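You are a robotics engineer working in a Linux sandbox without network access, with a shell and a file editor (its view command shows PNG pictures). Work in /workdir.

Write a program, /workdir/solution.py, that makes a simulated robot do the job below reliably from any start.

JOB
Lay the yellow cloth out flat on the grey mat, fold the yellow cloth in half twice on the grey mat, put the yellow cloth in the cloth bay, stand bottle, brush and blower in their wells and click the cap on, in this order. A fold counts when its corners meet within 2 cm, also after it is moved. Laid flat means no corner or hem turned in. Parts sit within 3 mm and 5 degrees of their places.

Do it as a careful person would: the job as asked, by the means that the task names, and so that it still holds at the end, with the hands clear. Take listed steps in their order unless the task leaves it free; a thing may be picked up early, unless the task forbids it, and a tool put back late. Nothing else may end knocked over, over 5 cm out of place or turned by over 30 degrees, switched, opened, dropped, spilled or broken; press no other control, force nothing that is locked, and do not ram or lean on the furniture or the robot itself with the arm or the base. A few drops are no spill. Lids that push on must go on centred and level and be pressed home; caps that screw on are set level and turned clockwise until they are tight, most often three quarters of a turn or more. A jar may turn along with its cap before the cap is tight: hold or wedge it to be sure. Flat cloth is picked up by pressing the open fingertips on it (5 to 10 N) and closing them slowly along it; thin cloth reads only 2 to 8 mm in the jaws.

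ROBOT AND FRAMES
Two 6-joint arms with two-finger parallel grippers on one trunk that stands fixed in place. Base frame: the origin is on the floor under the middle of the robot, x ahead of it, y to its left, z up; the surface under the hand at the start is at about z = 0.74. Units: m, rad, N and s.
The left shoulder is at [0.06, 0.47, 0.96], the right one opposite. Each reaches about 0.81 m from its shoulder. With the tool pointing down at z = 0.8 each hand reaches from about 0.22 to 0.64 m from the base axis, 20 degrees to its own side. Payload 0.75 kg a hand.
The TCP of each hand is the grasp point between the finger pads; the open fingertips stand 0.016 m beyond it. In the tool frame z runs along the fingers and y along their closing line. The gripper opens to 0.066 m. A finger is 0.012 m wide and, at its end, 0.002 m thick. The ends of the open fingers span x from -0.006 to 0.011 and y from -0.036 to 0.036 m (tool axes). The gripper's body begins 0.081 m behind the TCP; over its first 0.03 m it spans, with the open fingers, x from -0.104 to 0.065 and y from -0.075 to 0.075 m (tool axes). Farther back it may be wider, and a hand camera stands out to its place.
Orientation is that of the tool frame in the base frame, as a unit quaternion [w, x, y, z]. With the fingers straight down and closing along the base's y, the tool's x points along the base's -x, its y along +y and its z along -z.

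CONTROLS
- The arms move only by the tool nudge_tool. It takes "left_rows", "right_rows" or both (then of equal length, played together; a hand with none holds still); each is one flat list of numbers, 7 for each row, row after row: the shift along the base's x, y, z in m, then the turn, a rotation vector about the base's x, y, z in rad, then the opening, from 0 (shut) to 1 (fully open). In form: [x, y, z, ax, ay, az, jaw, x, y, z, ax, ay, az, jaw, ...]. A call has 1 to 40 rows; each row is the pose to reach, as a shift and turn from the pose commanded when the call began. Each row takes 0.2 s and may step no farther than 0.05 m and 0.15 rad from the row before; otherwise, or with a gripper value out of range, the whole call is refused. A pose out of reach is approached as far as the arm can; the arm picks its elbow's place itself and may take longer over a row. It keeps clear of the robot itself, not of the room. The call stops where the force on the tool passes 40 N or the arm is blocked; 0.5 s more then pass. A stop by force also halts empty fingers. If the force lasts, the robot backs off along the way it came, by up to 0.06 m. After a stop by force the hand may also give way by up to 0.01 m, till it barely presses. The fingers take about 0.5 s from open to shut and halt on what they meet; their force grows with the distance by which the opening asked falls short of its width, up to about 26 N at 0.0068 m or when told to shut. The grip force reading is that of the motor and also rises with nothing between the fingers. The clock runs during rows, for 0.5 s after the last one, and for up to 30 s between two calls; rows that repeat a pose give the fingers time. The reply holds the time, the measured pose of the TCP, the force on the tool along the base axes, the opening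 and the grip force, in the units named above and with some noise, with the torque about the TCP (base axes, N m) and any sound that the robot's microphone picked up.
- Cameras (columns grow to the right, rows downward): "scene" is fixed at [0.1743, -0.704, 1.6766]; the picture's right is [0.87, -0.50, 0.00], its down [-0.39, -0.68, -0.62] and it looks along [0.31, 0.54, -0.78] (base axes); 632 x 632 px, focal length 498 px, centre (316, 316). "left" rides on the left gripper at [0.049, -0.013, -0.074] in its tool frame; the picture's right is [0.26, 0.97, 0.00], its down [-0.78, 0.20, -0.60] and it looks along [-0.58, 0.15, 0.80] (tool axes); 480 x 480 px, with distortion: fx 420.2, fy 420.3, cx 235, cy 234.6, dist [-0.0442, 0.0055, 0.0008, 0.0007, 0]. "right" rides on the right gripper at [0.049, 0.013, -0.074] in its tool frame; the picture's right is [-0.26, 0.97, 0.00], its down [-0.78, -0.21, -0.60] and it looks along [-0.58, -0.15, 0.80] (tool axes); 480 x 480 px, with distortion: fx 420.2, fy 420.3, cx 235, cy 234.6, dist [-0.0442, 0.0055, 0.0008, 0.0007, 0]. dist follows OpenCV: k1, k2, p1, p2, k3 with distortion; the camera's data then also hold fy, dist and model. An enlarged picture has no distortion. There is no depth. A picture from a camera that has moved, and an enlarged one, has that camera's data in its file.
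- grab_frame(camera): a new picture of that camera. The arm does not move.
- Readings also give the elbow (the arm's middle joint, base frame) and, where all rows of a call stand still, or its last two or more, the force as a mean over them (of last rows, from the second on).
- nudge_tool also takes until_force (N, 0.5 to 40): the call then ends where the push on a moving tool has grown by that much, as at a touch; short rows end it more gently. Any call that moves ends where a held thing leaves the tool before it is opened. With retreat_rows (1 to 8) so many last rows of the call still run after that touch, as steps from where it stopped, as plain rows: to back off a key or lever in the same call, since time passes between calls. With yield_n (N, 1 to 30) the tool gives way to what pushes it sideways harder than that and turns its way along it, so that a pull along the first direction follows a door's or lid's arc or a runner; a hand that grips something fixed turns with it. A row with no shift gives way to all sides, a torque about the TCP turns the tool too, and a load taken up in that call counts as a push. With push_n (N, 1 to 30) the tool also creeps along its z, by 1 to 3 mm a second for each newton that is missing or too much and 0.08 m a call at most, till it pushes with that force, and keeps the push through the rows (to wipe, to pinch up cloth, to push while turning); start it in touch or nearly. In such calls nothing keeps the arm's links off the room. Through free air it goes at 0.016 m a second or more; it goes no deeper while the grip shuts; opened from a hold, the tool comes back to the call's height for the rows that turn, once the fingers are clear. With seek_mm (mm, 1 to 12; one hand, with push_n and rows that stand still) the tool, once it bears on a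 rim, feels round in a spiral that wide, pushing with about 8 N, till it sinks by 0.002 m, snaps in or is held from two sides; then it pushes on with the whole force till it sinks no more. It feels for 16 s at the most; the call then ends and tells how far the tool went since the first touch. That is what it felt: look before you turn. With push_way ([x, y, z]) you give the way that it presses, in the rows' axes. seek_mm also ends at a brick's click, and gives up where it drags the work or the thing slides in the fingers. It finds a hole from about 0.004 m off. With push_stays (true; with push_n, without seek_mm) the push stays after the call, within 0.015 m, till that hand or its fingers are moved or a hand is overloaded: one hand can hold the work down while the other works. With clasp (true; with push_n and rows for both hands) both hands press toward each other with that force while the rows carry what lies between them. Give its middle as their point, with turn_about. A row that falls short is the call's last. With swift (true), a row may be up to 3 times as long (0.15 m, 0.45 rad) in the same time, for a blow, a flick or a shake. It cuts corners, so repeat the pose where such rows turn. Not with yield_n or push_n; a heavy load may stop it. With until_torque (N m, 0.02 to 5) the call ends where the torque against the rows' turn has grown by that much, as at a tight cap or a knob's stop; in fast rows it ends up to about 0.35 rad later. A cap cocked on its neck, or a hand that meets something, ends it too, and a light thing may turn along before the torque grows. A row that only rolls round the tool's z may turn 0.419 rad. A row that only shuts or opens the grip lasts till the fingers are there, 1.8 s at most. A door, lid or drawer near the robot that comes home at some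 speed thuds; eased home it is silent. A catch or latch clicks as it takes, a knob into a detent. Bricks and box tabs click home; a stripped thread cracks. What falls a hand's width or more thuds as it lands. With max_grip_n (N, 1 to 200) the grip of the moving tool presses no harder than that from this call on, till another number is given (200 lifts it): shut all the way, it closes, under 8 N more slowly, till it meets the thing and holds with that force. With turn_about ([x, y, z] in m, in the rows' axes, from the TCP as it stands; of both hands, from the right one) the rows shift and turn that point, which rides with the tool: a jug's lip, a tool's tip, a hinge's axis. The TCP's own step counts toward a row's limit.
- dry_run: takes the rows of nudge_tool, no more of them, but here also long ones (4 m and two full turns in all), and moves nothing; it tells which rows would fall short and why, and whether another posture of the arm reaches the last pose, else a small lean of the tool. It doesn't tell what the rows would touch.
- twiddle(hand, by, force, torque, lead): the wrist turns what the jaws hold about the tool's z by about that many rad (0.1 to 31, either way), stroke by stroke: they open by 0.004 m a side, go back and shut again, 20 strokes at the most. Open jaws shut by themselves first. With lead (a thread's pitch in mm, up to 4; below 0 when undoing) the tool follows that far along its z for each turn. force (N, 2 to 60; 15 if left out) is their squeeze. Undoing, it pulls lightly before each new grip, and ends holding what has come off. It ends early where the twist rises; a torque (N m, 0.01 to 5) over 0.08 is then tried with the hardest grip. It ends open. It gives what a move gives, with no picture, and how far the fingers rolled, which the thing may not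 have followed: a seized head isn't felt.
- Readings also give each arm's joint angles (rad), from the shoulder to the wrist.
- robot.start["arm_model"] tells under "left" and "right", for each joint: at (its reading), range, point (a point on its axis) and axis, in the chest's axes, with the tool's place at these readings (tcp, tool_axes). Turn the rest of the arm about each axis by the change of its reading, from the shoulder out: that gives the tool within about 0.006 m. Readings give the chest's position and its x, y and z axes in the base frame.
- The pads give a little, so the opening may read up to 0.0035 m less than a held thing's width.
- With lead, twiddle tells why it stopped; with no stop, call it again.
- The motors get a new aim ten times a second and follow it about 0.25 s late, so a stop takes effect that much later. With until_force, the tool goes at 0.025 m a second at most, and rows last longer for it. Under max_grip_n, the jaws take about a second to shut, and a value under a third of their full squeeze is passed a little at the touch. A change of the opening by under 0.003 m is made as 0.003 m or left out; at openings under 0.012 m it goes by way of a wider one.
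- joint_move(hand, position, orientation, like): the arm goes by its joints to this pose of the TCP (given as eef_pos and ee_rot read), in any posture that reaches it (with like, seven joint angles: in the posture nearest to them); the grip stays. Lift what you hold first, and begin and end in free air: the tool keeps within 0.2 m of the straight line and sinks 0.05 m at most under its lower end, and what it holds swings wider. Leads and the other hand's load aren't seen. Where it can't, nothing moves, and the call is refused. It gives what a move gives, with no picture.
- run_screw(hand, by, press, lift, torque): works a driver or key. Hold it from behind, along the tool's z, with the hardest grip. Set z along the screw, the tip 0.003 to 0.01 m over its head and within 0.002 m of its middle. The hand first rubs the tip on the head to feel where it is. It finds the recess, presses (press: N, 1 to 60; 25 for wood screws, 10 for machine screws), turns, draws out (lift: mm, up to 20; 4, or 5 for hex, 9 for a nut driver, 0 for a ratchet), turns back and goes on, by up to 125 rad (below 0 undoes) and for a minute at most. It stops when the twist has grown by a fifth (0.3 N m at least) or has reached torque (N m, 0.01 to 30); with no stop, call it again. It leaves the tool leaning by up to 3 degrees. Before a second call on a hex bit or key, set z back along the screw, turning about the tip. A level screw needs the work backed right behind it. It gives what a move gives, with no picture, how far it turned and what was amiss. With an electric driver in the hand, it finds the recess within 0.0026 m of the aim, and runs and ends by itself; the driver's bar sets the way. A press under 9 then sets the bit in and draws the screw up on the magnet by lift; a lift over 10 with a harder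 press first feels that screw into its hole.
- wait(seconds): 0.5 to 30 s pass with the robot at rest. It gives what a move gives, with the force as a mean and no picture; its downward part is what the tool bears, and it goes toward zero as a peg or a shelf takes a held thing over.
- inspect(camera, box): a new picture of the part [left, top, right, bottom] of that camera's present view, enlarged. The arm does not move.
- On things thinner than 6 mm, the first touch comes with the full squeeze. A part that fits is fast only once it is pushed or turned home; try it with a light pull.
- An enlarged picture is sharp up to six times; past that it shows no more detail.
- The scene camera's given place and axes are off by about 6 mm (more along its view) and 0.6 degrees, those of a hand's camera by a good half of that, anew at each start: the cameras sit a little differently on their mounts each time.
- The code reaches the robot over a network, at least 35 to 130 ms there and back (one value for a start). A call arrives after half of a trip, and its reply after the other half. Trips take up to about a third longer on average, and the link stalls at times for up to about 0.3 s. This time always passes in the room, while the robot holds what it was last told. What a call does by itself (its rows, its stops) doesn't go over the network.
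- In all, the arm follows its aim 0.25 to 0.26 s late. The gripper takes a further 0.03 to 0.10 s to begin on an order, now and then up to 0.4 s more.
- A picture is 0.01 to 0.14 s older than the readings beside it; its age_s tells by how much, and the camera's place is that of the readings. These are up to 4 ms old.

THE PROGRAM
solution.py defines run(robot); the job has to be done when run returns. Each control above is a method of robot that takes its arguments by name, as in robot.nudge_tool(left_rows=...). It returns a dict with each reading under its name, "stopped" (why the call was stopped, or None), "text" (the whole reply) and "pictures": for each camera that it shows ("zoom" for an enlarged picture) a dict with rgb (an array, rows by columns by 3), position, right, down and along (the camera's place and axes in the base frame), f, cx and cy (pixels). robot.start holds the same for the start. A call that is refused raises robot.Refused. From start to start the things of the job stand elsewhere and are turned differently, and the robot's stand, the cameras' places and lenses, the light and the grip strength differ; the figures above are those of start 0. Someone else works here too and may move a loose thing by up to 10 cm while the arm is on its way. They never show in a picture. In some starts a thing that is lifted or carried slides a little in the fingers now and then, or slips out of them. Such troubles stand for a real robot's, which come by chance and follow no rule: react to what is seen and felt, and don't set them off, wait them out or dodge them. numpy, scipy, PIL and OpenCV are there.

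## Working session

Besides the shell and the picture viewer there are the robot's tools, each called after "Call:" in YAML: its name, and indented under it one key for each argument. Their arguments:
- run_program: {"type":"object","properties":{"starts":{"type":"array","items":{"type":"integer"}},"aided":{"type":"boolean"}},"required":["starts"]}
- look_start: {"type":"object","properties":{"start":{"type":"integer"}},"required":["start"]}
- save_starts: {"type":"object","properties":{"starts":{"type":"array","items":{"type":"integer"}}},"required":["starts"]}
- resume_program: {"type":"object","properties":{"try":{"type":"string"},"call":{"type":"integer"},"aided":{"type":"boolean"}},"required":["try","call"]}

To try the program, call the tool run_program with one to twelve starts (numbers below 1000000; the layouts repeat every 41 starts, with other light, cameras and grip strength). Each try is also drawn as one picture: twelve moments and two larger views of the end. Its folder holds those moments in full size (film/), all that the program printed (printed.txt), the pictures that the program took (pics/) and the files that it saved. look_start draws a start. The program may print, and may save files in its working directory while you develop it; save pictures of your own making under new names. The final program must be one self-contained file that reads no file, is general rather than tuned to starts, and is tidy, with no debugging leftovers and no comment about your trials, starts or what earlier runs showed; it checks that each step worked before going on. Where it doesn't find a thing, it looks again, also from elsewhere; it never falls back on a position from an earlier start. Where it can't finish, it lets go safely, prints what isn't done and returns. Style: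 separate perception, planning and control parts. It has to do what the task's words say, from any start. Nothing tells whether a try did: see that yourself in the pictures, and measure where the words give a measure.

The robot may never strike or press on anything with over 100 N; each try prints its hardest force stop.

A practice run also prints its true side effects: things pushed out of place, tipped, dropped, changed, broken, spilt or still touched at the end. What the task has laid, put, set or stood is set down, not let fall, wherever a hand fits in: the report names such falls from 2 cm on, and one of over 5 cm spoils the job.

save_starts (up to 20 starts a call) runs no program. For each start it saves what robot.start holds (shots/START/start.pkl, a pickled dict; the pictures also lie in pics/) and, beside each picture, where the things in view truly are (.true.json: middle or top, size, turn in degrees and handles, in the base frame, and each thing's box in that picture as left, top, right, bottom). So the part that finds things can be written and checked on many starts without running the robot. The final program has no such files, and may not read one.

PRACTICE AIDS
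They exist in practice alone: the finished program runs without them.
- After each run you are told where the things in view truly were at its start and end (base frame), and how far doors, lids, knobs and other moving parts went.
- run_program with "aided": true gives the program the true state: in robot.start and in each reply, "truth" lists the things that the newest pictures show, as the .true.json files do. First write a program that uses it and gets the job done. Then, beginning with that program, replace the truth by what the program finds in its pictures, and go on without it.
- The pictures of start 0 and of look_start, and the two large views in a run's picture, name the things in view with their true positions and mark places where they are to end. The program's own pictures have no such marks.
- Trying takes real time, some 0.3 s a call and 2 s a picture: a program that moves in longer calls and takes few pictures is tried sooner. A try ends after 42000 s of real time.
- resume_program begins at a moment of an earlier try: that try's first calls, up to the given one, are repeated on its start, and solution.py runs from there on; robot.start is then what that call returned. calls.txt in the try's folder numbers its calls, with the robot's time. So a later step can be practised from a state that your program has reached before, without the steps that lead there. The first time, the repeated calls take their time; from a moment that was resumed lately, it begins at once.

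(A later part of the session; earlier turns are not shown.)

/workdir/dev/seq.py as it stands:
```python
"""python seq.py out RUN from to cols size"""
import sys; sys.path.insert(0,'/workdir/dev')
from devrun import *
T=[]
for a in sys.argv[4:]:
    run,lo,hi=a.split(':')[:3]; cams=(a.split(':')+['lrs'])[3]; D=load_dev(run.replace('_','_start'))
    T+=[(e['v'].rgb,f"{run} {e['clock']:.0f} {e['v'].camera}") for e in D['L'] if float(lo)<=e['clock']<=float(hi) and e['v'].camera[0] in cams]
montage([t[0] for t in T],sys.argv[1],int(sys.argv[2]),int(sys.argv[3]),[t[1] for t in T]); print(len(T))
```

View /tmp/b.png

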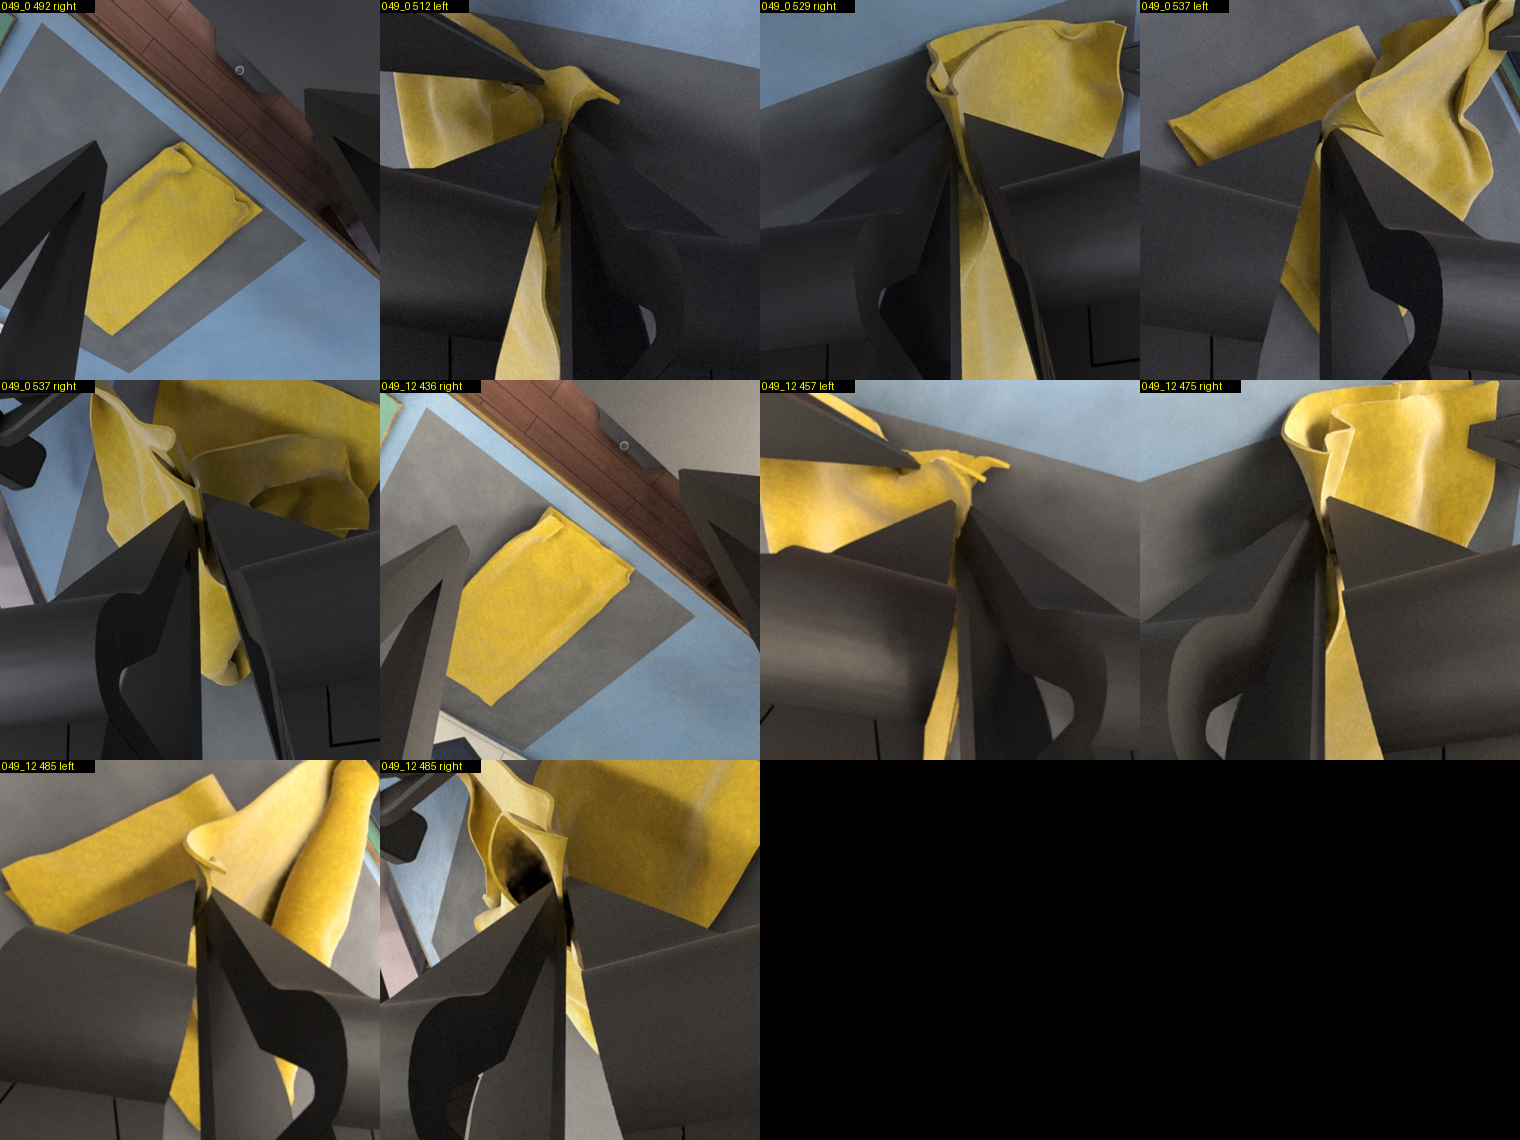

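```bash
cd /workdir; ls runs | sed 's/_start.*//' | uniq -c | tr '\n' ' '; echo; cat dev/jobs_old.py | cut -c1-250 | head -130
```

```text
      1 004       3 005       2 006       1 007       1 008       4 009       6 010       1 011       1 012       1 013       1 014       1 015       1 016       1 017       1 018      12 019      12 020       1 021       1 022       1 023       1 024       1 025       1 026       1 027       1 028      12 029       1 030       1 031       1 032       1 033       1 034       1 035       1 036       1 037       1 038       1 039       1 040       1 041       1 042       1 043      12 044      12 045      12 046      12 047      12 048      12 049 
def begin(src=None):
    global w
    dev_start(d,rig) if src is None else dev_resume(d,rig,src)
    robot.rig=rig; w=d.work=ClothWork(rig); watch_cloth(d)
    if src==2: rig.room.leaflet=Pose([.76,0,0],rot_z(np.radians(-5)))
    if src is not None: w.middle=at_height(d.cloth()[0].mean(0),TABLE)
    w.rounds=20; w.wipe_push=3.
    w.v1=dict(flips=(0,np.pi),jaw=(.55,.55),push=6,rows=4,wider=0,keep=0,travel=.175,trail=.45,inset=(.011,.011),lead=0.008)
    w.v2=dict(rotate=0,flips=(0,np.pi),jaw=(1.,1.),push=8,rows=6,wider=0,keep=1,travel=.16,trail=.45,inset=(.02,.012),lead=0.003); w.v3=dict(jaw=.8,low=.05)
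def rel():
    C=d.cloth()[0]; return r3(C-C.mean(0)*[1,1,0]-[0,0,TABLE])
def f1(o=None):
    o=o or w.outline(); d.stage='f1'; w.fold_first(Sheet(o)); o=w.outline(distance=.38); d.P('f1',sorted(misses(d.cloth()[0]))[:2],d.n); return o
def f2(o=None):
    o=o or w.outline(distance=.38); d.stage='f2'; w.fold_second(Sheet(o)); o=w.outline(distance=.3); d.P('f2',max(misses(d.cloth()[0])),rel(),d.n); return o
def st(o=None):
    o=o or w.outline(distance=.3); d.stage='st'; w.stow(Sheet(o)); o=w.outline(['right'],.3,BAY_FLOOR+.004); d.P('st',max(misses(d.cloth()[0])),rel(),r3(rig.calibration.case.inv()(d.cloth()[0]).mean(0))); return o
def level_hold(hand,point,facing,opening,lean=LEVEL):
    """fingertips level; jaws close across facing"""
    best=None
    for flip in (0,np.pi):
        home=bearing(point-SHOULDER[hand]); f=home+wrap(facing+flip-home)
        for t in sorted(np.arange(-.85,.9,.05),key=abs):
            h=Hold(point,f,t*heading(f)+lean)
            if all(rig.room.admits(hand,p,opening,.005) is not None for p in (h.pose,hover_over(h))):
                c=abs(t)+.15*abs(f-home)
                if best is None or c<best[0]: best=(c,h)
                break
    return best
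def any_hand(point,facing,opening):
    o=[(b[0],hand,b[1]) for hand in HANDS for b in [level_hold(hand,point,facing,opening)] if b]
    return min(o,key=lambda x:x[0])[1:]
def mirror(v,way): return v-2*(v@way)*way
def finger_side(hold,way): return np.sign(hold.pose.r[:,1]@way)
def jaw_slide(plans,rows,still=1,rise=0.):
    """plans: hand -> (way to the finger that stays, last jaw, added lean at the end)"""
    T={};J={}
    for hand,(way,last,lean) in plans.items():
        s=Hold.of(hand,rig.tool(hand)); side=finger_side(s,way); j0=max(rig.jaw[hand],rig.opening[hand]/JAW_SPAN)
        pivot=s.tip+side*j0*JAW_SPAN/2*s.pose.r[:,1]; T[hand]=[]; J[hand]=[]
        for t in np.minimum(1,np.arange(1,rows+still+1)/rows):
            h=s.at(s.tip,s.lean+t*lean); J[hand].append(j0+t*(last-j0))
            h=h.at(pivot+t*t*rise*UP-side*max(J[hand][-1]*JAW_SPAN,.003)/2*h.pose.r[:,1]); T[hand].append(rig.arm(hand).joints(h.pose,rig.joints[hand]))
        T[hand]=np.array(T[hand])
    return rig.play(T,J)
def drag2(points,goals,push=4.):
    S={h:plan_stroke(rig.room,h,at_height(points[h],TABLE),at_height(goals[h],TABLE)) for h in points}
    w.approach({h:s[0] for h,s in S.items()},{h:0. for h in S}); w.stroke(S,push)
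def strip_state():
    o=w.outline(distance=.38); sh=Sheet(o); K=d.cloth()[0]; far=np.argsort(-(K@sh.ahead))[:2]; near=np.argsort(K@sh.ahead)[:2]
    far=far[np.argsort(K[far,2])]; near=near[np.argsort(K[near,2])]
    def show(what):
        K=d.cloth()[0]; m=K[near].mean(0)*[1,1,0]+[0,0,TABLE]; R=np.array([sh.ahead,sh.across,UP]).T
        d.P(what,'far',r3((K[far]-m)@R),'near',r3((K[near]-m)@R),'at',r3(m[:2]),'max',max(misses(K)),[rig.opening[h] for h in HANDS])
    return sh,far,near,show
def both_look(): [rig.look(h) for h in HANDS]

def clamp(tip,az,lean,rel): return Hold(tip,az+rel,lean*heading(az))
def face(hand,edge,inward,way,by,z,opening,beta,lean=.8):
    """parameters of a clamp whose lower fingertip is `by` inside the edge"""
    a=np.cos(beta)*inward-np.sin(beta)*way; up=np.cos(lean)*a+np.sin(lean)*UP
    return at_height(edge+by*inward,TABLE+z)+up*(opening/2+.002),bearing(a),lean,np.sign(np.cross(inward,way)[2])*np.pi/2
def scoop(hand,edge,inward,way,opening=.03,depth=.012,sink=.003,beta=.15,lean=.8,come=True,before=.016,skim=.001):
    H=lambda by,z=0.: clamp(*face(hand,edge,inward,way,by,z,opening,beta,lean)); jaw=opening/JAW_SPAN
    if come: rig.travel({hand:rig.arm(hand).joints(H(-.025,.035).pose)},hold=1,jaws={hand:jaw})
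    rig.glide({hand:[H(-before,.012).pose]},.08); rig.glide({hand:[H(-before,-sink).pose]},.04)
    z=rig.tip(hand)[2]-H(0).tip[2]; d.P(' touched at',r3(z),r3(rig.force[hand]/1000))
    if z<-sink+.0015: rig.glide({hand:[H(-before,z-sink).pose]},.04); z=rig.tip(hand)[2]-H(0).tip[2]; d.P(' touched at',r3(z),r3(rig.force[hand]/1000))
    rig.glide({hand:[H(-before+.003,z+skim).pose]},.03); d.P(' skim',r3(H(-before+.003,z+skim).tip-rig.tip(hand)),r3(rig.force[hand]/1000)); rig.look(hand); d.zoom(edge,.06)
    rig.glide({hand:[H(depth/2,z+skim).pose]},.03); rig.look(hand); d.zoom(edge,.06)
    d.P(' half',hand,'short by',r3(H(depth/2,z+skim).tip-rig.tip(hand)),r3(rig.force[hand]/1000))
    rig.glide({hand:[H(depth,z+skim).pose]},.03); rig.look(hand); d.zoom(edge,.06)
    d.P(' scoop',hand,'short by',r3(H(depth,z+skim).tip-rig.tip(hand)),r3(rig.force[hand]/1000))
    jaw_slide({hand:(-inward,0.,LEVEL)},4,2,rise=.003); w.held[hand]=0.; rig.look(hand); d.zoom(edge,.06)
def flip_poses(A,B,n=16,more=.3,apex=.5,power=1.3):
    """A, B: clamp parameters"""
    P=[]
    for t in np.arange(1,n+1)/n:
        a=np.pi*t; s=.5-.5*np.sign(np.cos(a))*abs(np.cos(a))**(2/power); z=abs(np.sin(a))**(2/power)
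        r=.5+.5*np.sign(2*t-1)*abs(2*t-1)**1.3
        P.append(clamp(A[0]+s*(B[0]-A[0])+(apex*z*norm(B[0]-A[0])+.006*np.sin(a))*UP,A[1]+s*wrap(B[1]-A[1]),A[2]+t*(B[2]-A[2])+more*z,A[3]+r*(B[3]-A[3])).pose)
    return P
def plan_flip(room,hand,q,A,tip,inward,way,beta0,**kw):
    arm=room.calibration.arm[hand]
    for c,beta,lean,short in sorted((abs(b-beta0)+.5*abs(l-.85)+.8*s,b,l,s) for b in np.arange(-.1,.65,.1) for l in (.75,.85,.95) for s in np.arange(0,.75,.1)):
        B=(tip,bearing(np.cos(beta)*inward+np.sin(beta)*way),lean,A[3]+np.sign(A[3])*(np.pi-short)); end=clamp(*B).pose
        qe=arm.joints(end)
        if qe is None or abs(qe[5])>2.85 or arm.joints(end.shifted(.012*unit(at_height(end.p-SHOULDER[hand],0)))) is None: continue
        P=flip_poses(A,B,**kw); path=straight_path(arm,q,P)
        if path is not None and min(room.clearance(hand,x,.003) for x in path[::2])>0.: return P,B,(round(beta,2),lean,round(short,2)),path
    return None
def facefold(sh,C,T,show,width=.05,gather=.014,inset=.04,push=6.,beta=.15,opening=.03,depth=.012,high=.012,stop=None,**kw):
    """C: moving corners by hand, T(): targets"""
    way=sh.ahead; inward={'left':-sh.across,'right':sh.across}
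    tail={'left':width/2+.004,'right':.02}; E={h:at_height(C[h]+tail[h]*way,TABLE) for h in HANDS}
    helper=Hold(E['left']+inset*inward['left'],bearing(sh.across),.45*sh.across)
    hover=clamp(*face('left',E['left'],inward['left'],way,-.025,.035,opening,beta)).pose
    rig.travel({'left':rig.arm('left').joints(hover),'right':rig.arm('right').joints(hover_over(helper))},hold=1,jaws={'left':opening/JAW_SPAN,'right':width/JAW_SPAN})
    w.touch({'right':helper},{'right':width/JAW_SPAN},push); show('pressed')
    rig.grip({'right':(width-gather)/JAW_SPAN},3); show('arched'); rig.look('right')
    scoop('left',E['left'],inward['left'],way,opening,depth,beta=beta,come=False); show('scooped')
    rig.shift({'right':[.006*UP]},.03); rig.grip({'right':width/JAW_SPAN}); rig.withdraw(['right']); 
    rig.shift({'left':[.008*UP]},.03); show('lifted'); rig.look('left')
    if stop=='left': return
    scoop('right',E['right'],inward['right'],way,.024,depth+.003,beta=beta); show('both')
    turn_over(sh,T,show,tail,beta,depth,high,**kw)
def params(h):
    H=Hold.of(h,rig.tool(h)); return (H.tip,bearing(H.lean),norm(H.lean),wrap(H.facing-bearing(H.lean)))
def turn_over(sh,T,show,tail,beta=.15,depth={'left':.012,'right':.02},high=.02,pull=LEVEL,wide=.02,cut=13,**kw):
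    way=sh.ahead; inward={'left':-sh.across,'right':sh.across}
    rig.glide({h:[rig.tool(h).shifted(.008*UP),rig.tool(h).shifted(pull+.008*UP)] for h in HANDS},.05); show('pulled')
    def goal(h): return at_height(T()[h]-tail[h]*way+depth[h]*inward[h],TABLE+high)
    plans={h:plan_flip(rig.room,h,rig.joints[h],params(h),goal(h),inward[h],way,beta,**kw) for h in HANDS}
    d.P('ends',[p and [float(x) for x in p[2]] for p in plans.values()])
    rig.glide({h:p[0][:8] for h,p in plans.items()},.1); show('top'); d.zoom(rig.tip('left')-.06*UP-.06*LEFTWARD,.17)
    rig.glide({h:p[0][8:cut] for h,p in plans.items()},.1); show('late'); both_look(); d.zoom(rig.tip('left')-.06*LEFTWARD-.04*UP,.17)
    fix={h:goal(h)-p[1][0] for h,p in plans.items()}
    rig.glide({h:[x.shifted(fix[h]) for x in p[0][cut:]] for h,p in plans.items()},.06); rig.settle({h:p[0][-1].shifted(fix[h]) for h,p in plans.items()},.002,2); show('down'); both_look(); d.zoom(rig.tip('left')-.06*AHEAD-.06*LEFTWARD,.17)
    w.held={}; jaw_slide({h:(-inward[h],wide/JAW_SPAN,LEVEL) for h in HANDS},3,1); show('opened')
    rig.shift({h:[-.035*heading(p[1][1])+.006*UP] for h,p in plans.items()},.04); show('out'); both_look(); rig.withdraw(HANDS,.04)
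```

```bash
cd /workdir; for r in 047 048; do for f in runs/${r}_start*/log.txt; do if grep -q "scooped" $f; then echo == $f; grep -E "\] (f1|f2|st max|FAILED|down|out far|scooped|far end)" $f | sed -E 's/\(\[\[.*//' | cut -c1-190; fi; done; done | head -120
```

```text
== runs/047_start17/log.txt
[190 339] f1 lead 0.0 top-bottom far/near [-18, 5, 17] [-5, 11, 4] sheet [319, 166, 319, 150] 11 [2, 4, 2, 6] 190
[203 359] scooped left [305, -27, 748] 0.0027 
[215 380] scooped right [306, -130, 752] 0.0022 
[220 387] far end moved [-6, 1, 0]
[225 390] down far [[3, -1, 1], [-15, 4, 19]] near [[-12, -1, 28], [-12, 8, 36]] [0.0027, 0.002]
[229 395] out far [[4, -1, 1], [-4, 11, 4]] near [[-1, 9, 9], [-1, 25, 2]] [0.0197, 0.0194]
[233 403] f2 (0.0, 0.0, 0.02) max 27 near-far [-1, 12, 3] sheet [154, 182, 155, 151] 16 [6, 12, 2, 9] 233
[251 435] st max 26 [53, 89, 758] outline [92, 97]
== runs/047_start21/log.txt
[279 486] f1 lead -0.003 top-bottom far/near [16, 9, 12] [16, -3, 2] sheet [318, 160, 318, 153] 12 [3, 2, 1, 12] 279
[293 506] scooped left [310, -31, 747] 0.0029 
[305 523] scooped right [305, -134, 750] 0.0019 
[310 530] far end moved [-4, 1, 0]
[316 534] down far [[-12, -2, 1], [1, 2, 17]] near [[-11, 9, 37], [-28, 12, 31]] [0.0024, 0.0019]
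[320 539] out far [[-12, -3, 1], [5, 5, 7]] near [[-4, 23, 19], [-18, 25, 10]] [0.0199, 0.0199]
[324 548] f2 (0.0, 0.0, 0.02) max 33 near-far [-8, 23, 10] sheet [162, 185, 159, 156] 16 [3, 21, 5, 1] 324
[341 576] st max 31 [58, 96, 766] outline [89, 98]
== runs/047_start23/log.txt
[290 474] f1 lead 0.0 top-bottom far/near [-24, -10, 2] [-4, 10, 18] sheet [317, 164, 318, 141] 15 [5, 3, 21, 12] 290
[303 495] scooped left [315, -30, 748] 0.0032 
[315 512] scooped right [308, -124, 751] 0.0083 
[320 518] far end moved [5, -5, 0]
[326 523] down far [[17, -1, 1], [-8, -7, 2]] near [[-6, 17, 20], [6, 36, 29]] [0.0029, 0.0026]
[330 528] out far [[19, -3, 1], [-7, -9, 4]] near [[7, 15, 13], [18, 31, 1]] [0.0202, 0.0195]
[334 536] f2 (0.0, 0.0, 0.02) max 47 near-far [6, 29, 5] sheet [159, 192, 160, 160] 14 [3, 5, 17, 5] 334
== runs/047_start25/log.txt
[286 491] f1 lead -0.003 top-bottom far/near [17, 8, 9] [10, 5, 7] sheet [311, 167, 329, 139] 9 [9, 6, 3, 10] 286
[299 513] scooped left [306, -42, 748] 0.0034 
[311 530] scooped right [306, -130, 752] 0.0023 
[316 536] far end moved [-5, 2, 0]
[322 541] down far [[-12, 2, 9], [8, 5, 8]] near [[9, -6, 38], [1, 9, 32]] [0.0034, 0.0027]
[326 546] out far [[-9, 4, 2], [10, 5, 1]] near [[24, 5, 16], [17, 19, 12]] [0.0201, 0.0194]
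[330 554] f2 (0.0, 0.0, 0.02) max 36 near-far [20, 7, 12] sheet [165, 184, 170, 154] 19 [5, 21, 7, 3] 330
[347 584] st max 42 [53, 89, 762] outline [95, 95]
== runs/047_start27/log.txt
[176 360] f1 lead 0.0 top-bottom far/near [-14, 18, 4] [-11, 0, 13] sheet [320, 166, 322, 140] 9 [11, 6, 8, 6] 176
[189 382] scooped left [275, -40, 747] 0.0024 
[201 400] scooped right [276, -131, 753] 0.0024 
[206 407] far end moved [-2, 1, 0]
[212 412] down far [[4, -8, 2], [-8, 10, 6]] near [[-14, -3, 17], [-5, 16, 28]] [0.0024, 0.0024]
[216 417] out far [[5, -8, 1], [-7, 10, 4]] near [[-13, 14, 19], [-5, 27, 1]] [0.02, 0.0196]
[220 426] f2 (0.0, 0.0, 0.02) max 36 near-far [-8, 19, 8] sheet [162, 175, 152, 155] 15 [4, 18, 1, 4] 220
[239 460] st max 33 [57, 82, 757] outline [94, 96]
== runs/047_start3/log.txt
[127 242] f1 lead 0.0 top-bottom far/near [-15, 14, 6] [-9, 7, 3] sheet [322, 165, 320, 137] 12 [4, 1, 3, 2] 127
[140 264] scooped left [314, -30, 748] 0.0025 
[152 282] scooped right [315, -121, 752] 0.002 
[157 289] far end moved [-12, 1, 0]
[163 293] down far [[-5, -4, 1], [-21, 10, 5]] near [[-25, -10, 22], [-27, 19, 28]] [0.0022, 0.002]
[167 299] out far [[1, -8, 1], [-13, 6, 1]] near [[-18, 20, 6], [-22, 34, 2]] [0.0202, 0.0199]
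[171 308] f2 (0.0, 0.0, 0.02) max 47 near-far [-14, 27, 3] sheet [161, 200, 156, 150] 20 [2, 13, 13, 8] 171
== runs/047_start39/log.txt
[201 354] f1 lead 0.0 top-bottom far/near [-9, 10, 9] [-8, 10, 8] sheet [319, 168, 315, 149] 11 [3, 1, 3, 7] 201
[214 375] scooped left [309, -27, 747] 0.0025 
[226 392] scooped right [310, -135, 751] 0.0021 
[231 399] far end moved [-11, 2, 0]
[237 403] down far [[-7, -2, 4], [-16, 7, 14]] near [[-24, 11, 30], [-23, 17, 32]] [0.0029, 0.0023]
[241 408] out far [[-6, -3, 1], [-12, 7, 1]] near [[-17, 15, 3], [-6, 18, 1]] [0.0196, 0.0202]
[245 417] f2 (0.0, 0.0, 0.02) max 22 near-far [-3, 15, 1] sheet [165, 179, 154, 151] 16 [1, 13, 4, 4] 245
[262 447] st max 17 [66, 86, 755] outline [85, 91]
== runs/047_start9/log.txt
[175 311] f1 lead 0.0 top-bottom far/near [-12, 10, 7] [-9, 11, 4] sheet [324, 165, 317, 148] 4 [1, 6, 2, 1] 175
[188 334] scooped left [290, -29, 749] 0.0025 
[200 356] scooped right [288, -131, 750] 0.0021 
[205 362] far end moved [0, -3, 0]
[211 367] down far [[6, -8, 4], [-7, 2, 11]] near [[-21, -14, 19], [-6, 8, 31]] [0.0023, 0.0021]
[215 372] out far [[6, -8, 2], [-3, 3, 7]] near [[-4, -2, 18], [1, 15, 7]] [0.02, 0.02]
[219 381] f2 (0.0, 0.0, 0.02) max 24 near-far [-3, 9, 8] sheet [163, 185, 153, 150] 14 [0, 13, 6, 0] 219
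[235 409] st max 33 [54, 87, 757] outline [91, 95]
== runs/048_start0/log.txt
[209 393] f1 lead -0.0055 top-bottom far/near [2, 24, 12] [-4, 33, 7] sheet [309, 145, 330, 141] 8 [4, 3, 2, 4] 209
[222 413] scooped left [309, -47, 746] 0.0033 
[234 431] scooped right [313, -140, 757] 0.002 
[237 433] FAILED f2 the strip's far end is out of reach ['f2', 'fold_second']
== runs/048_start10/log.txt
[125 234] f1 lead -0.0055 top-bottom far/near [-7, 7, 9] [2, -16, 0] sheet [324, 162, 320, 133] 13 [4, 2, 1, 2] 125
[138 259] scooped left [308, -35, 749] 0.0023 
[150 275] scooped right [300, -112, 752] 0.0023 
[153 277] FAILED f2 the strip's far end is out of reach ['f2', 'fold_second']
== runs/048_start12/log.txt
[178 340] f1 lead -0.0055 top-bottom far/near [6, -13, 0] [-1, 9, 5] sheet [314, 170, 322, 142] 8 [3, 12, 11, 4] 178
[192 362] scooped left [311, -23, 748] 0.0025 
[204 380] scooped right [311, -120, 755] 0.002 
[207 382] FAILED f2 the strip's far end is out of reach ['f2', 'fold_second']
== runs/048_start13/log.txt
[186 333] f1 lead -0.0055 top-bottom far/near [-2, 9, 9] [3, 32, 2] sheet [325, 159, 314, 159] 9 [7, 2, 2, 3] 186
[199 359] scooped left [307, -35, 751] 0.0017 
[211 376] scooped right [304, -131, 752] 0.0024 
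[217 384] far end moved [-6, 0, 0]
[223 388] down far [[-5, -3, 1], [-7, 6, 10]] near [[-81, -41, 4], [-27, 6, 35]] [0.0017, 0.0024]
[236 403] out far [[1, -16, 1], [4, -3, 5]] near [[-76, -45, 5], [2, -1, 5]] [0.0, 0.0167]
[240 412] f2 (-0.004, -0.003, 0.014) max 91 near-far [-40, -14, 2] sheet [162, 180, 148, 161] 12 [1, 1, 1, 2] 240
== runs/048_start14/log.txt
[266 439] f1 lead -0.0055 top-bottom far/near [34, -12, 0] [-13, 21, 1] sheet [326, 162, 315, 153] 15 [5, 4, 20, 2] 266
[279 461] scooped left [311, -16, 748] 0.002 
[291 479] scooped right [303, -114, 752] 0.0031 
[297 486] far end moved [-10, 2, 0]
[303 491] down far [[-25, 9, 0], [8, -3, 2]] near [[-73, -26, 5], [-10, 33, 28]] [0.002, 0.0031]
[316 505] out far [[-34, 9, 1], [3, -5, 1]] near [[-77, -26, 5], [5, 44, 1]] [0.0, 0.016]
[320 513] f2 (-0.004, -0.003, 0.008) max 108 near-far [-21, 7, 2] sheet [160, 171, 159, 166] 12 [3, 16, 0, 7] 320
== runs/048_start16/log.txt
[264 458] f1 lead -0.0055 top-bottom far/near [1, 16, 2] [5, -6, 8] sheet [315, 171, 315, 143] 8 [9, 11, 6, 8] 264
[277 479] scooped left [304, -36, 750] 0.0029 
[289 496] scooped right [301, -138, 755] 0.0023 
[295 503] far end moved [-6, 1, 0]
[301 508] down far [[-5, -8, 1], [-3, 8, 5]] near [[-23, 15, 34], [-22, 2, 18]] [0.0029, 0.0023]
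[314 522] out far [[13, -53, 1], [18, -37, 1]] near [[16, -25, 8], [-1, -33, 5]] [0.0, 0.0163]
[318 530] f2 (-0.004, -0.003, 0.014) max 29 near-far [-8, 16, 5] sheet [157, 176, 156, 158] 12 [2, 16, 4, 7] 318
[332 558] st max 24 [57, 81, 758] outline [96, 98]
== runs/048_start2/log.txt
[230 390] f1 lead -0.0055 top-bottom far/near [-3, 34, 4] [-6, 15, 3] sheet [319, 150, 329, 154] 14 [6, 3, 11, 5] 230
[244 411] scooped left [316, -33, 748] 0.002 
[256 428] scooped right [312, -137, 756] 0.002 
[259 429] FAILED f2 the strip's far end is out of reach ['f2', 'fold_second']
```

```bash
cd /workdir; for f in runs/02[1-9]_*/printed.txt runs/03[0-4]_*/printed.txt; do n=$(grep -cE "\] f2" $f); if [ "$n" != 0 ]; then echo == $f; grep -E "\] (f1|f2|st) " $f | cut -c1-150; fi; done | head -90
```

```text
== runs/023_start2/printed.txt
[148] f1 [12, 14] 26
[188] f2 27 [[10, -10, 1], [-2, 12, 2], [-13, 4, 1], [5, -6, 1]] 41
[219] st 45 [[9, -12, 13], [2, -5, 15], [-16, 25, 13], [4, -8, 13]] [59, 42, 754]
== runs/025_start2/printed.txt
[199] f2 201 [[53, -79, 1], [28, 69, 3], [-60, 88, 1], [-22, -78, 5]] 33
[227] st 246 [[8, -123, 19], [74, -34, 46], [-27, 120, 1], [-55, 38, 11]] [38, 115, 759]
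== runs/028_start2/printed.txt
[201] f2 225 [[79, -80, 1], [14, 40, 1], [-59, 98, 1], [-33, -57, 5]] 20
[231] st 176 [[55, -64, 25], [50, 49, 40], [-47, 78, 9], [-58, -63, 13]] [43, 55, 762]
== runs/029_start13/printed.txt
[324] f1 [26, 27] 194
[372] f2 109 [[19, 6, 1], [-34, 40, 14], [-33, -17, 1], [49, -30, 1]] 212
[401] st 92 [[26, 30, 64], [-35, -25, 22], [-27, -24, 13], [37, 19, 15]] [-63, 104, 768]
== runs/029_start16/printed.txt
[531] f1 [17, 25] 318
[572] f2 22 [[-9, 5, 1], [1, -1, 8], [11, 0, 8], [-4, -4, 12]] 336
[600] st 179 [[-58, 69, 1], [-51, 67, 12], [63, -62, 15], [45, -73, 20]] [31, 125, 752]
== runs/029_start24/printed.txt
[475] f1 [21, 29] 289
[516] f2 40 [[1, 24, 5], [-3, -14, 18], [-7, -6, 1], [10, -4, 10]] 307
[541] st 43 [[5, 19, 18], [-4, -23, 26], [-10, 6, 13], [10, -2, 22]] [64, 72, 760]
== runs/029_start32/printed.txt
[440] f1 [23, 30] 265
[481] f2 29 [[-14, -1, 3], [-12, -4, 5], [12, 11, 11], [13, -5, 1]] 281
[506] st 27 [[-10, 4, 13], [-7, 1, 15], [1, -9, 30], [17, 4, 13]] [-85, 73, 758]
== runs/029_start37/printed.txt
[444] f1 [24, 37] 252
[487] f2 55 [[-29, 4, 3], [4, -2, 11], [25, 16, 9], [0, -18, 7]] 270
[513] st 52 [[-29, 7, 13], [2, -2, 20], [21, 4, 26], [5, -8, 19]] [-69, 70, 760]
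== runs/029_start7/printed.txt
[446] f1 [26, 36] 274
[496] f2 34 [[9, -14, 7], [-17, -11, 1], [2, 13, 4], [7, 12, 10]] 292
[522] st 30 [[6, -15, 18], [-15, -9, 13], [4, 11, 16], [4, 12, 24]] [72, 71, 758]
== runs/030_start2/printed.txt
[188] f2 62 [[20, -19, 2], [5, 2, 4], [-26, 22, 1], [2, -5, 1]] 22
```

```bash
cd /workdir; for f in runs/03[3-9]_*/printed.txt runs/04[0-3]_*/printed.txt; do echo $f $(head -1 $f | cut -c1-60) $(grep real $f) $(date -r $f +%T); done; for r in 047 048 049; do echo $r; for f in runs/${r}_*/printed.txt; do echo -n "$(head -1 $f | cut -d' ' -f2) $(grep '^real' $f | cut -d' ' -f2)/$(tail -1 ${f%printed.txt}trace.txt | cut -d' ' -f2); "; done; echo; done
```

```text
runs/033_start2/printed.txt /workdir/queue/2_a.py 12:21:32 real 95 12:23:07
runs/034_start2/printed.txt /workdir/queue/2_a.py 12:36:49 real 1 12:36:50
runs/035_start2/printed.txt /workdir/queue/2_a.py 12:39:56 real 220 12:43:36
runs/036_start2/printed.txt /workdir/queue/2_a.py 12:46:55 real 87 12:48:22
runs/037_start2/printed.txt /workdir/queue/2_a.py 12:50:40 real 13 12:50:52
runs/038_start2/printed.txt /workdir/queue/2_a.py 12:51:38 real 237 12:55:35
runs/039_start2/printed.txt /workdir/queue/2_a.py 12:58:00 real 89 12:59:28
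runs/040_start2/printed.txt /workdir/queue/2_a.py 13:13:33 real 322 13:18:55
runs/041_start2/printed.txt /workdir/queue/2_a.py 13:26:39 real 180 13:29:39
runs/042_start2/printed.txt /workdir/queue/2_a.py 13:36:05 real 293 13:40:58
runs/043_start2/printed.txt /workdir/queue/2_a.py 13:47:12 real 424 13:54:16
047
16:57:37 3588/475.1; 16:58:36 3593/464.9; 16:58:30 2896/435.1; 16:57:35 3768/576.3; 16:58:36 3289/536.1; 16:57:37 3603/583.5; 16:58:29 3045/459.9; 16:58:33 3266/435.6; 16:57:38 2872/430.6; 16:57:33 3089/447.0; 16:58:36 2406/436.1; 16:57:37 2876/409.0; 
048
18:59:15 2579/438.0; 18:59:19 1830/280.8; 18:59:51 2511/411.1; 18:59:19 2405/386.9; 18:59:50 2410/411.7; 18:59:47 2960/513.4; 18:59:46 3126/557.6; 18:59:50 2414/433.8; 18:59:17 2747/401.2; 18:59:19 2620/416.4; 18:59:16 2844/429.9; 18:59:49 2300/406.7; 
049
20:16:05 3874/563.2; 20:15:27 4237/567.3; 20:15:24 2981/443.9; 20:15:24 3388/512.9; 20:16:02 3986/589.7; 20:16:05 3089/464.4; 20:16:06 2613/444.2; 20:15:27 3843/595.0; 20:15:27 3069/485.7; 20:16:06 3353/524.7; 20:16:07 3256/449.5; 20:15:27 3843/576.1; 
```

```bash
cd /workdir; for s in 13 16 24 32 37 7; do echo == $s; awk '/\] f1 /{p=1} p' runs/029_start$s/log.txt | grep -E "f1 |pinch|hang|released|f2 " | head -6| cut -c1-250; done; awk '/\] f1 /{p=1} p' runs/023_start2/log.txt | grep -E "f1 |pinch|hang|released|f2 " | head -6| cut -c1-250
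```

```text
== 13
[194 324] f1 [26, 27] 194
[196 333] pinch {'l': ([457, -27, 740], (-1.55), (0.5), 1.0), 'r': ([459, -160, 740], (-1.55), (0.1), 1.0)} ([[616, -5, 741], [606, -29, 749], [291, -32, 747], [311, -19, 758]], 0.53)
[202 351] pinched {'l': (3, 117, [462, -33, 745], 0.0082), 'r': (1, 180, [463, -158, 743], 0.0082)} ([[592, -3, 741], [594, -35, 749], [321, -32, 744], [346, -19, 758]], 0.45)
[205 360] hang {'l': (1, 137, [397, 70, 905], 0.0024), 'r': (1, 172, [526, 64, 898], 0.0031)} ([[463, 5, 741], [415, 107, 774], [411, 40, 765], [479, -11, 742]], 0.15)
[209 367] released ([[465, -5, 741], [412, 29, 755], [413, -28, 741], [495, -41, 741]], 0.25)
[212 372] f2 109 [[19, 6, 1], [-34, 40, 14], [-33, -17, 1], [49, -30, 1]] 212
== 16
[318 531] f1 [17, 25] 318
[320 540] pinch {'l': ([405, -21, 740], (-1.57), (0.2), 1.0), 'r': ([404, -146, 740], (-1.57), (0.6), 1.0)} ([[239, -23, 742], [248, 0, 741], [563, -7, 741], [551, -17, 748]], 0.5)
[326 552] pinched {'l': (3, 117, [411, -26, 745], 0.0086), 'r': (3, 168, [409, -141, 746], 0.0043)} ([[270, -18, 743], [278, -1, 741], [541, -13, 741], [528, -22, 747]], 0.41)
[329 558] hang {'l': (3, 105, [514, -52, 900], 0.0035), 'r': (3, 169, [517, -171, 904], 0.0031)} ([[496, -51, 761], [526, -43, 771], [534, -43, 767], [536, -42, 798]], 0.09)
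[333 566] released ([[452, -26, 741], [462, -31, 748], [472, -30, 748], [457, -35, 752]], 0.27)
[336 572] f2 22 [[-9, 5, 1], [1, -1, 8], [11, 0, 8], [-4, -4, 12]] 336
== 24
[289 475] f1 [21, 29] 289
[291 484] pinch {'l': ([462, -29, 740], (-1.59), (0.6), 1.0), 'r': ([459, -160, 740], (-1.59), (0.0), 1.0)} ([[614, -8, 746], [603, -35, 750], [299, -33, 750], [303, -13, 747]], 0.5)
[297 498] pinched {'l': (1, 123, [468, -34, 745], 0.0032), 'r': (1, 165, [462, -156, 742], 0.0036)} ([[601, -18, 744], [590, -52, 750], [325, -42, 749], [333, -19, 747]], 0.44)
[300 504] hang {'l': (1, 123, [575, -19, 907], 0.003), 'r': (1, 162, [573, -142, 904], 0.0036)} ([[574, 3, 775], [594, -34, 786], [558, -22, 770], [572, -18, 759]], 0.08)
[304 511] released ([[534, 11, 745], [529, -26, 758], [525, -18, 741], [542, -17, 750]], 0.28)
[307 516] f2 40 [[1, 24, 5], [-3, -14, 18], [-7, -6, 1], [10, -4, 10]] 307
== 32
[265 440] f1 [23, 30] 265
[266 446] pinch {'l': ([409, -24, 740], (-1.58), (0.3), 1.0), 'r': ([408, -158, 740], (-1.58), (0.4), 1.0)} ([[245, -4, 741], [560, -6, 741], [560, -28, 748], [248, -30, 755]], 0.53)
[271 460] pinched {'l': (1, 124, [411, -29, 744], 0.0066), 'r': (3, 181, [410, -155, 744], 0.0066)} ([[280, -2, 741], [532, -2, 741], [543, -31, 749], [275, -34, 754]], 0.44)
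[274 467] hang {'l': (1, 124, [344, 73, 903], 0.0039), 'r': (3, 178, [474, 69, 905], 0.0034)} ([[333, 68, 765], [338, 70, 779], [350, 83, 775], [359, 54, 770]], 0.08)
[278 474] released ([[316, 16, 743], [318, 13, 745], [341, 27, 751], [343, 11, 741]], 0.27)
[281 481] f2 29 [[-14, -1, 3], [-12, -4, 5], [12, 11, 11], [13, -5, 1]] 281
== 37
[252 444] f1 [24, 37] 252
[254 452] pinch {'l': ([405, -22, 740], (-1.53), (0.3), 1.0), 'r': ([410, -152, 740], (-1.53), (0.4), 1.0)} ([[240, -12, 742], [545, -11, 741], [560, -29, 743], [258, -43, 750]], 0.51)
[260 467] pinched {'l': (1, 108, [405, -29, 745], 0.0046), 'r': (2, 166, [415, -147, 744], 0.0053)} ([[276, -3, 742], [512, -10, 741], [533, -30, 742], [286, -38, 749]], 0.42)
[263 474] hang {'l': (1, 120, [355, 38, 907], 0.0042), 'r': (2, 166, [481, 36, 908], 0.0046)} ([[327, 35, 772], [357, 39, 787], [376, 41, 780], [359, 27, 787]], 0.07)
[267 481] released ([[310, -12, 743], [342, -18, 751], [364, 0, 749], [338, -34, 747]], 0.28)
[270 487] f2 55 [[-29, 4, 3], [4, -2, 11], [25, 16, 9], [0, -18, 7]] 270
== 7
[274 446] f1 [26, 36] 274
[276 453] pinch {'l': ([462, -22, 740], (-1.66), (0.5), 1.0), 'r': ([451, -148, 740], (1.48), (0.5), 1.0)} ([[616, -33, 745], [304, -24, 751], [302, 12, 751], [615, -7, 742]], 0.52)
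[282 480] pinched {'l': (2, 132, [466, -28, 744], 0.0046), 'r': (1, 173, [457, -144, 744], 0.0042)} ([[612, -45, 744], [332, -25, 752], [339, 8, 753], [612, -18, 741]], 0.44)
[285 485] hang {'l': (1, 146, [574, -17, 906], 0.0044), 'r': (1, 180, [574, -143, 908], 0.004)} ([[587, -33, 760], [559, -38, 762], [567, -13, 754], [592, -9, 756]], 0.06)
[289 492] released ([[561, -26, 747], [535, -23, 741], [554, 1, 744], [559, 0, 750]], 0.27)
[292 496] f2 34 [[9, -14, 7], [-17, -11, 1], [2, 13, 4], [7, 12, 10]] 292
[26 148] f1 [12, 14] 26
[27 154] pinch {'l': ([463, -43, 740], (1.55), (0.6), 0.8), 'r': ([460, -154, 740], (-1.59), (0.0), 0.8)} ([[624, -43, 741], [615, -34, 745], [304, -12, 749], [307, -21, 741]], 0.48)
[32 170] pinched {'l': (1, 128, [468, -49, 745], 0.0043), 'r': (1, 178, [463, -153, 743], 0.0027)} ([[609, -46, 741], [595, -34, 745], [334, -13, 748], [328, -28, 741]], 0.42)
[34 175] hang {'l': (1, 130, [577, -26, 916], 0.0031), 'r': (1, 176, [581, -133, 915], 0.0027)} ([[586, -31, 769], [578, -13, 787], [549, -21, 783], [567, -19, 766]], 0.1)
[38 182] released ([[540, -38, 741], [527, -16, 742], [517, -24, 741], [535, -34, 741]], 0.26)
[41 188] f2 27 [[10, -10, 1], [-2, 12, 2], [-13, 4, 1], [5, -6, 1]] 41
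```

```bash
cd /workdir; python dev/seq.py /tmp/b.png 5 340 029_16:530:573:sr 029_32:439:482:sr 029_37:443:488:sr 029_7:445:497:sr 2>&1 | tail -2
```

```text
12
```

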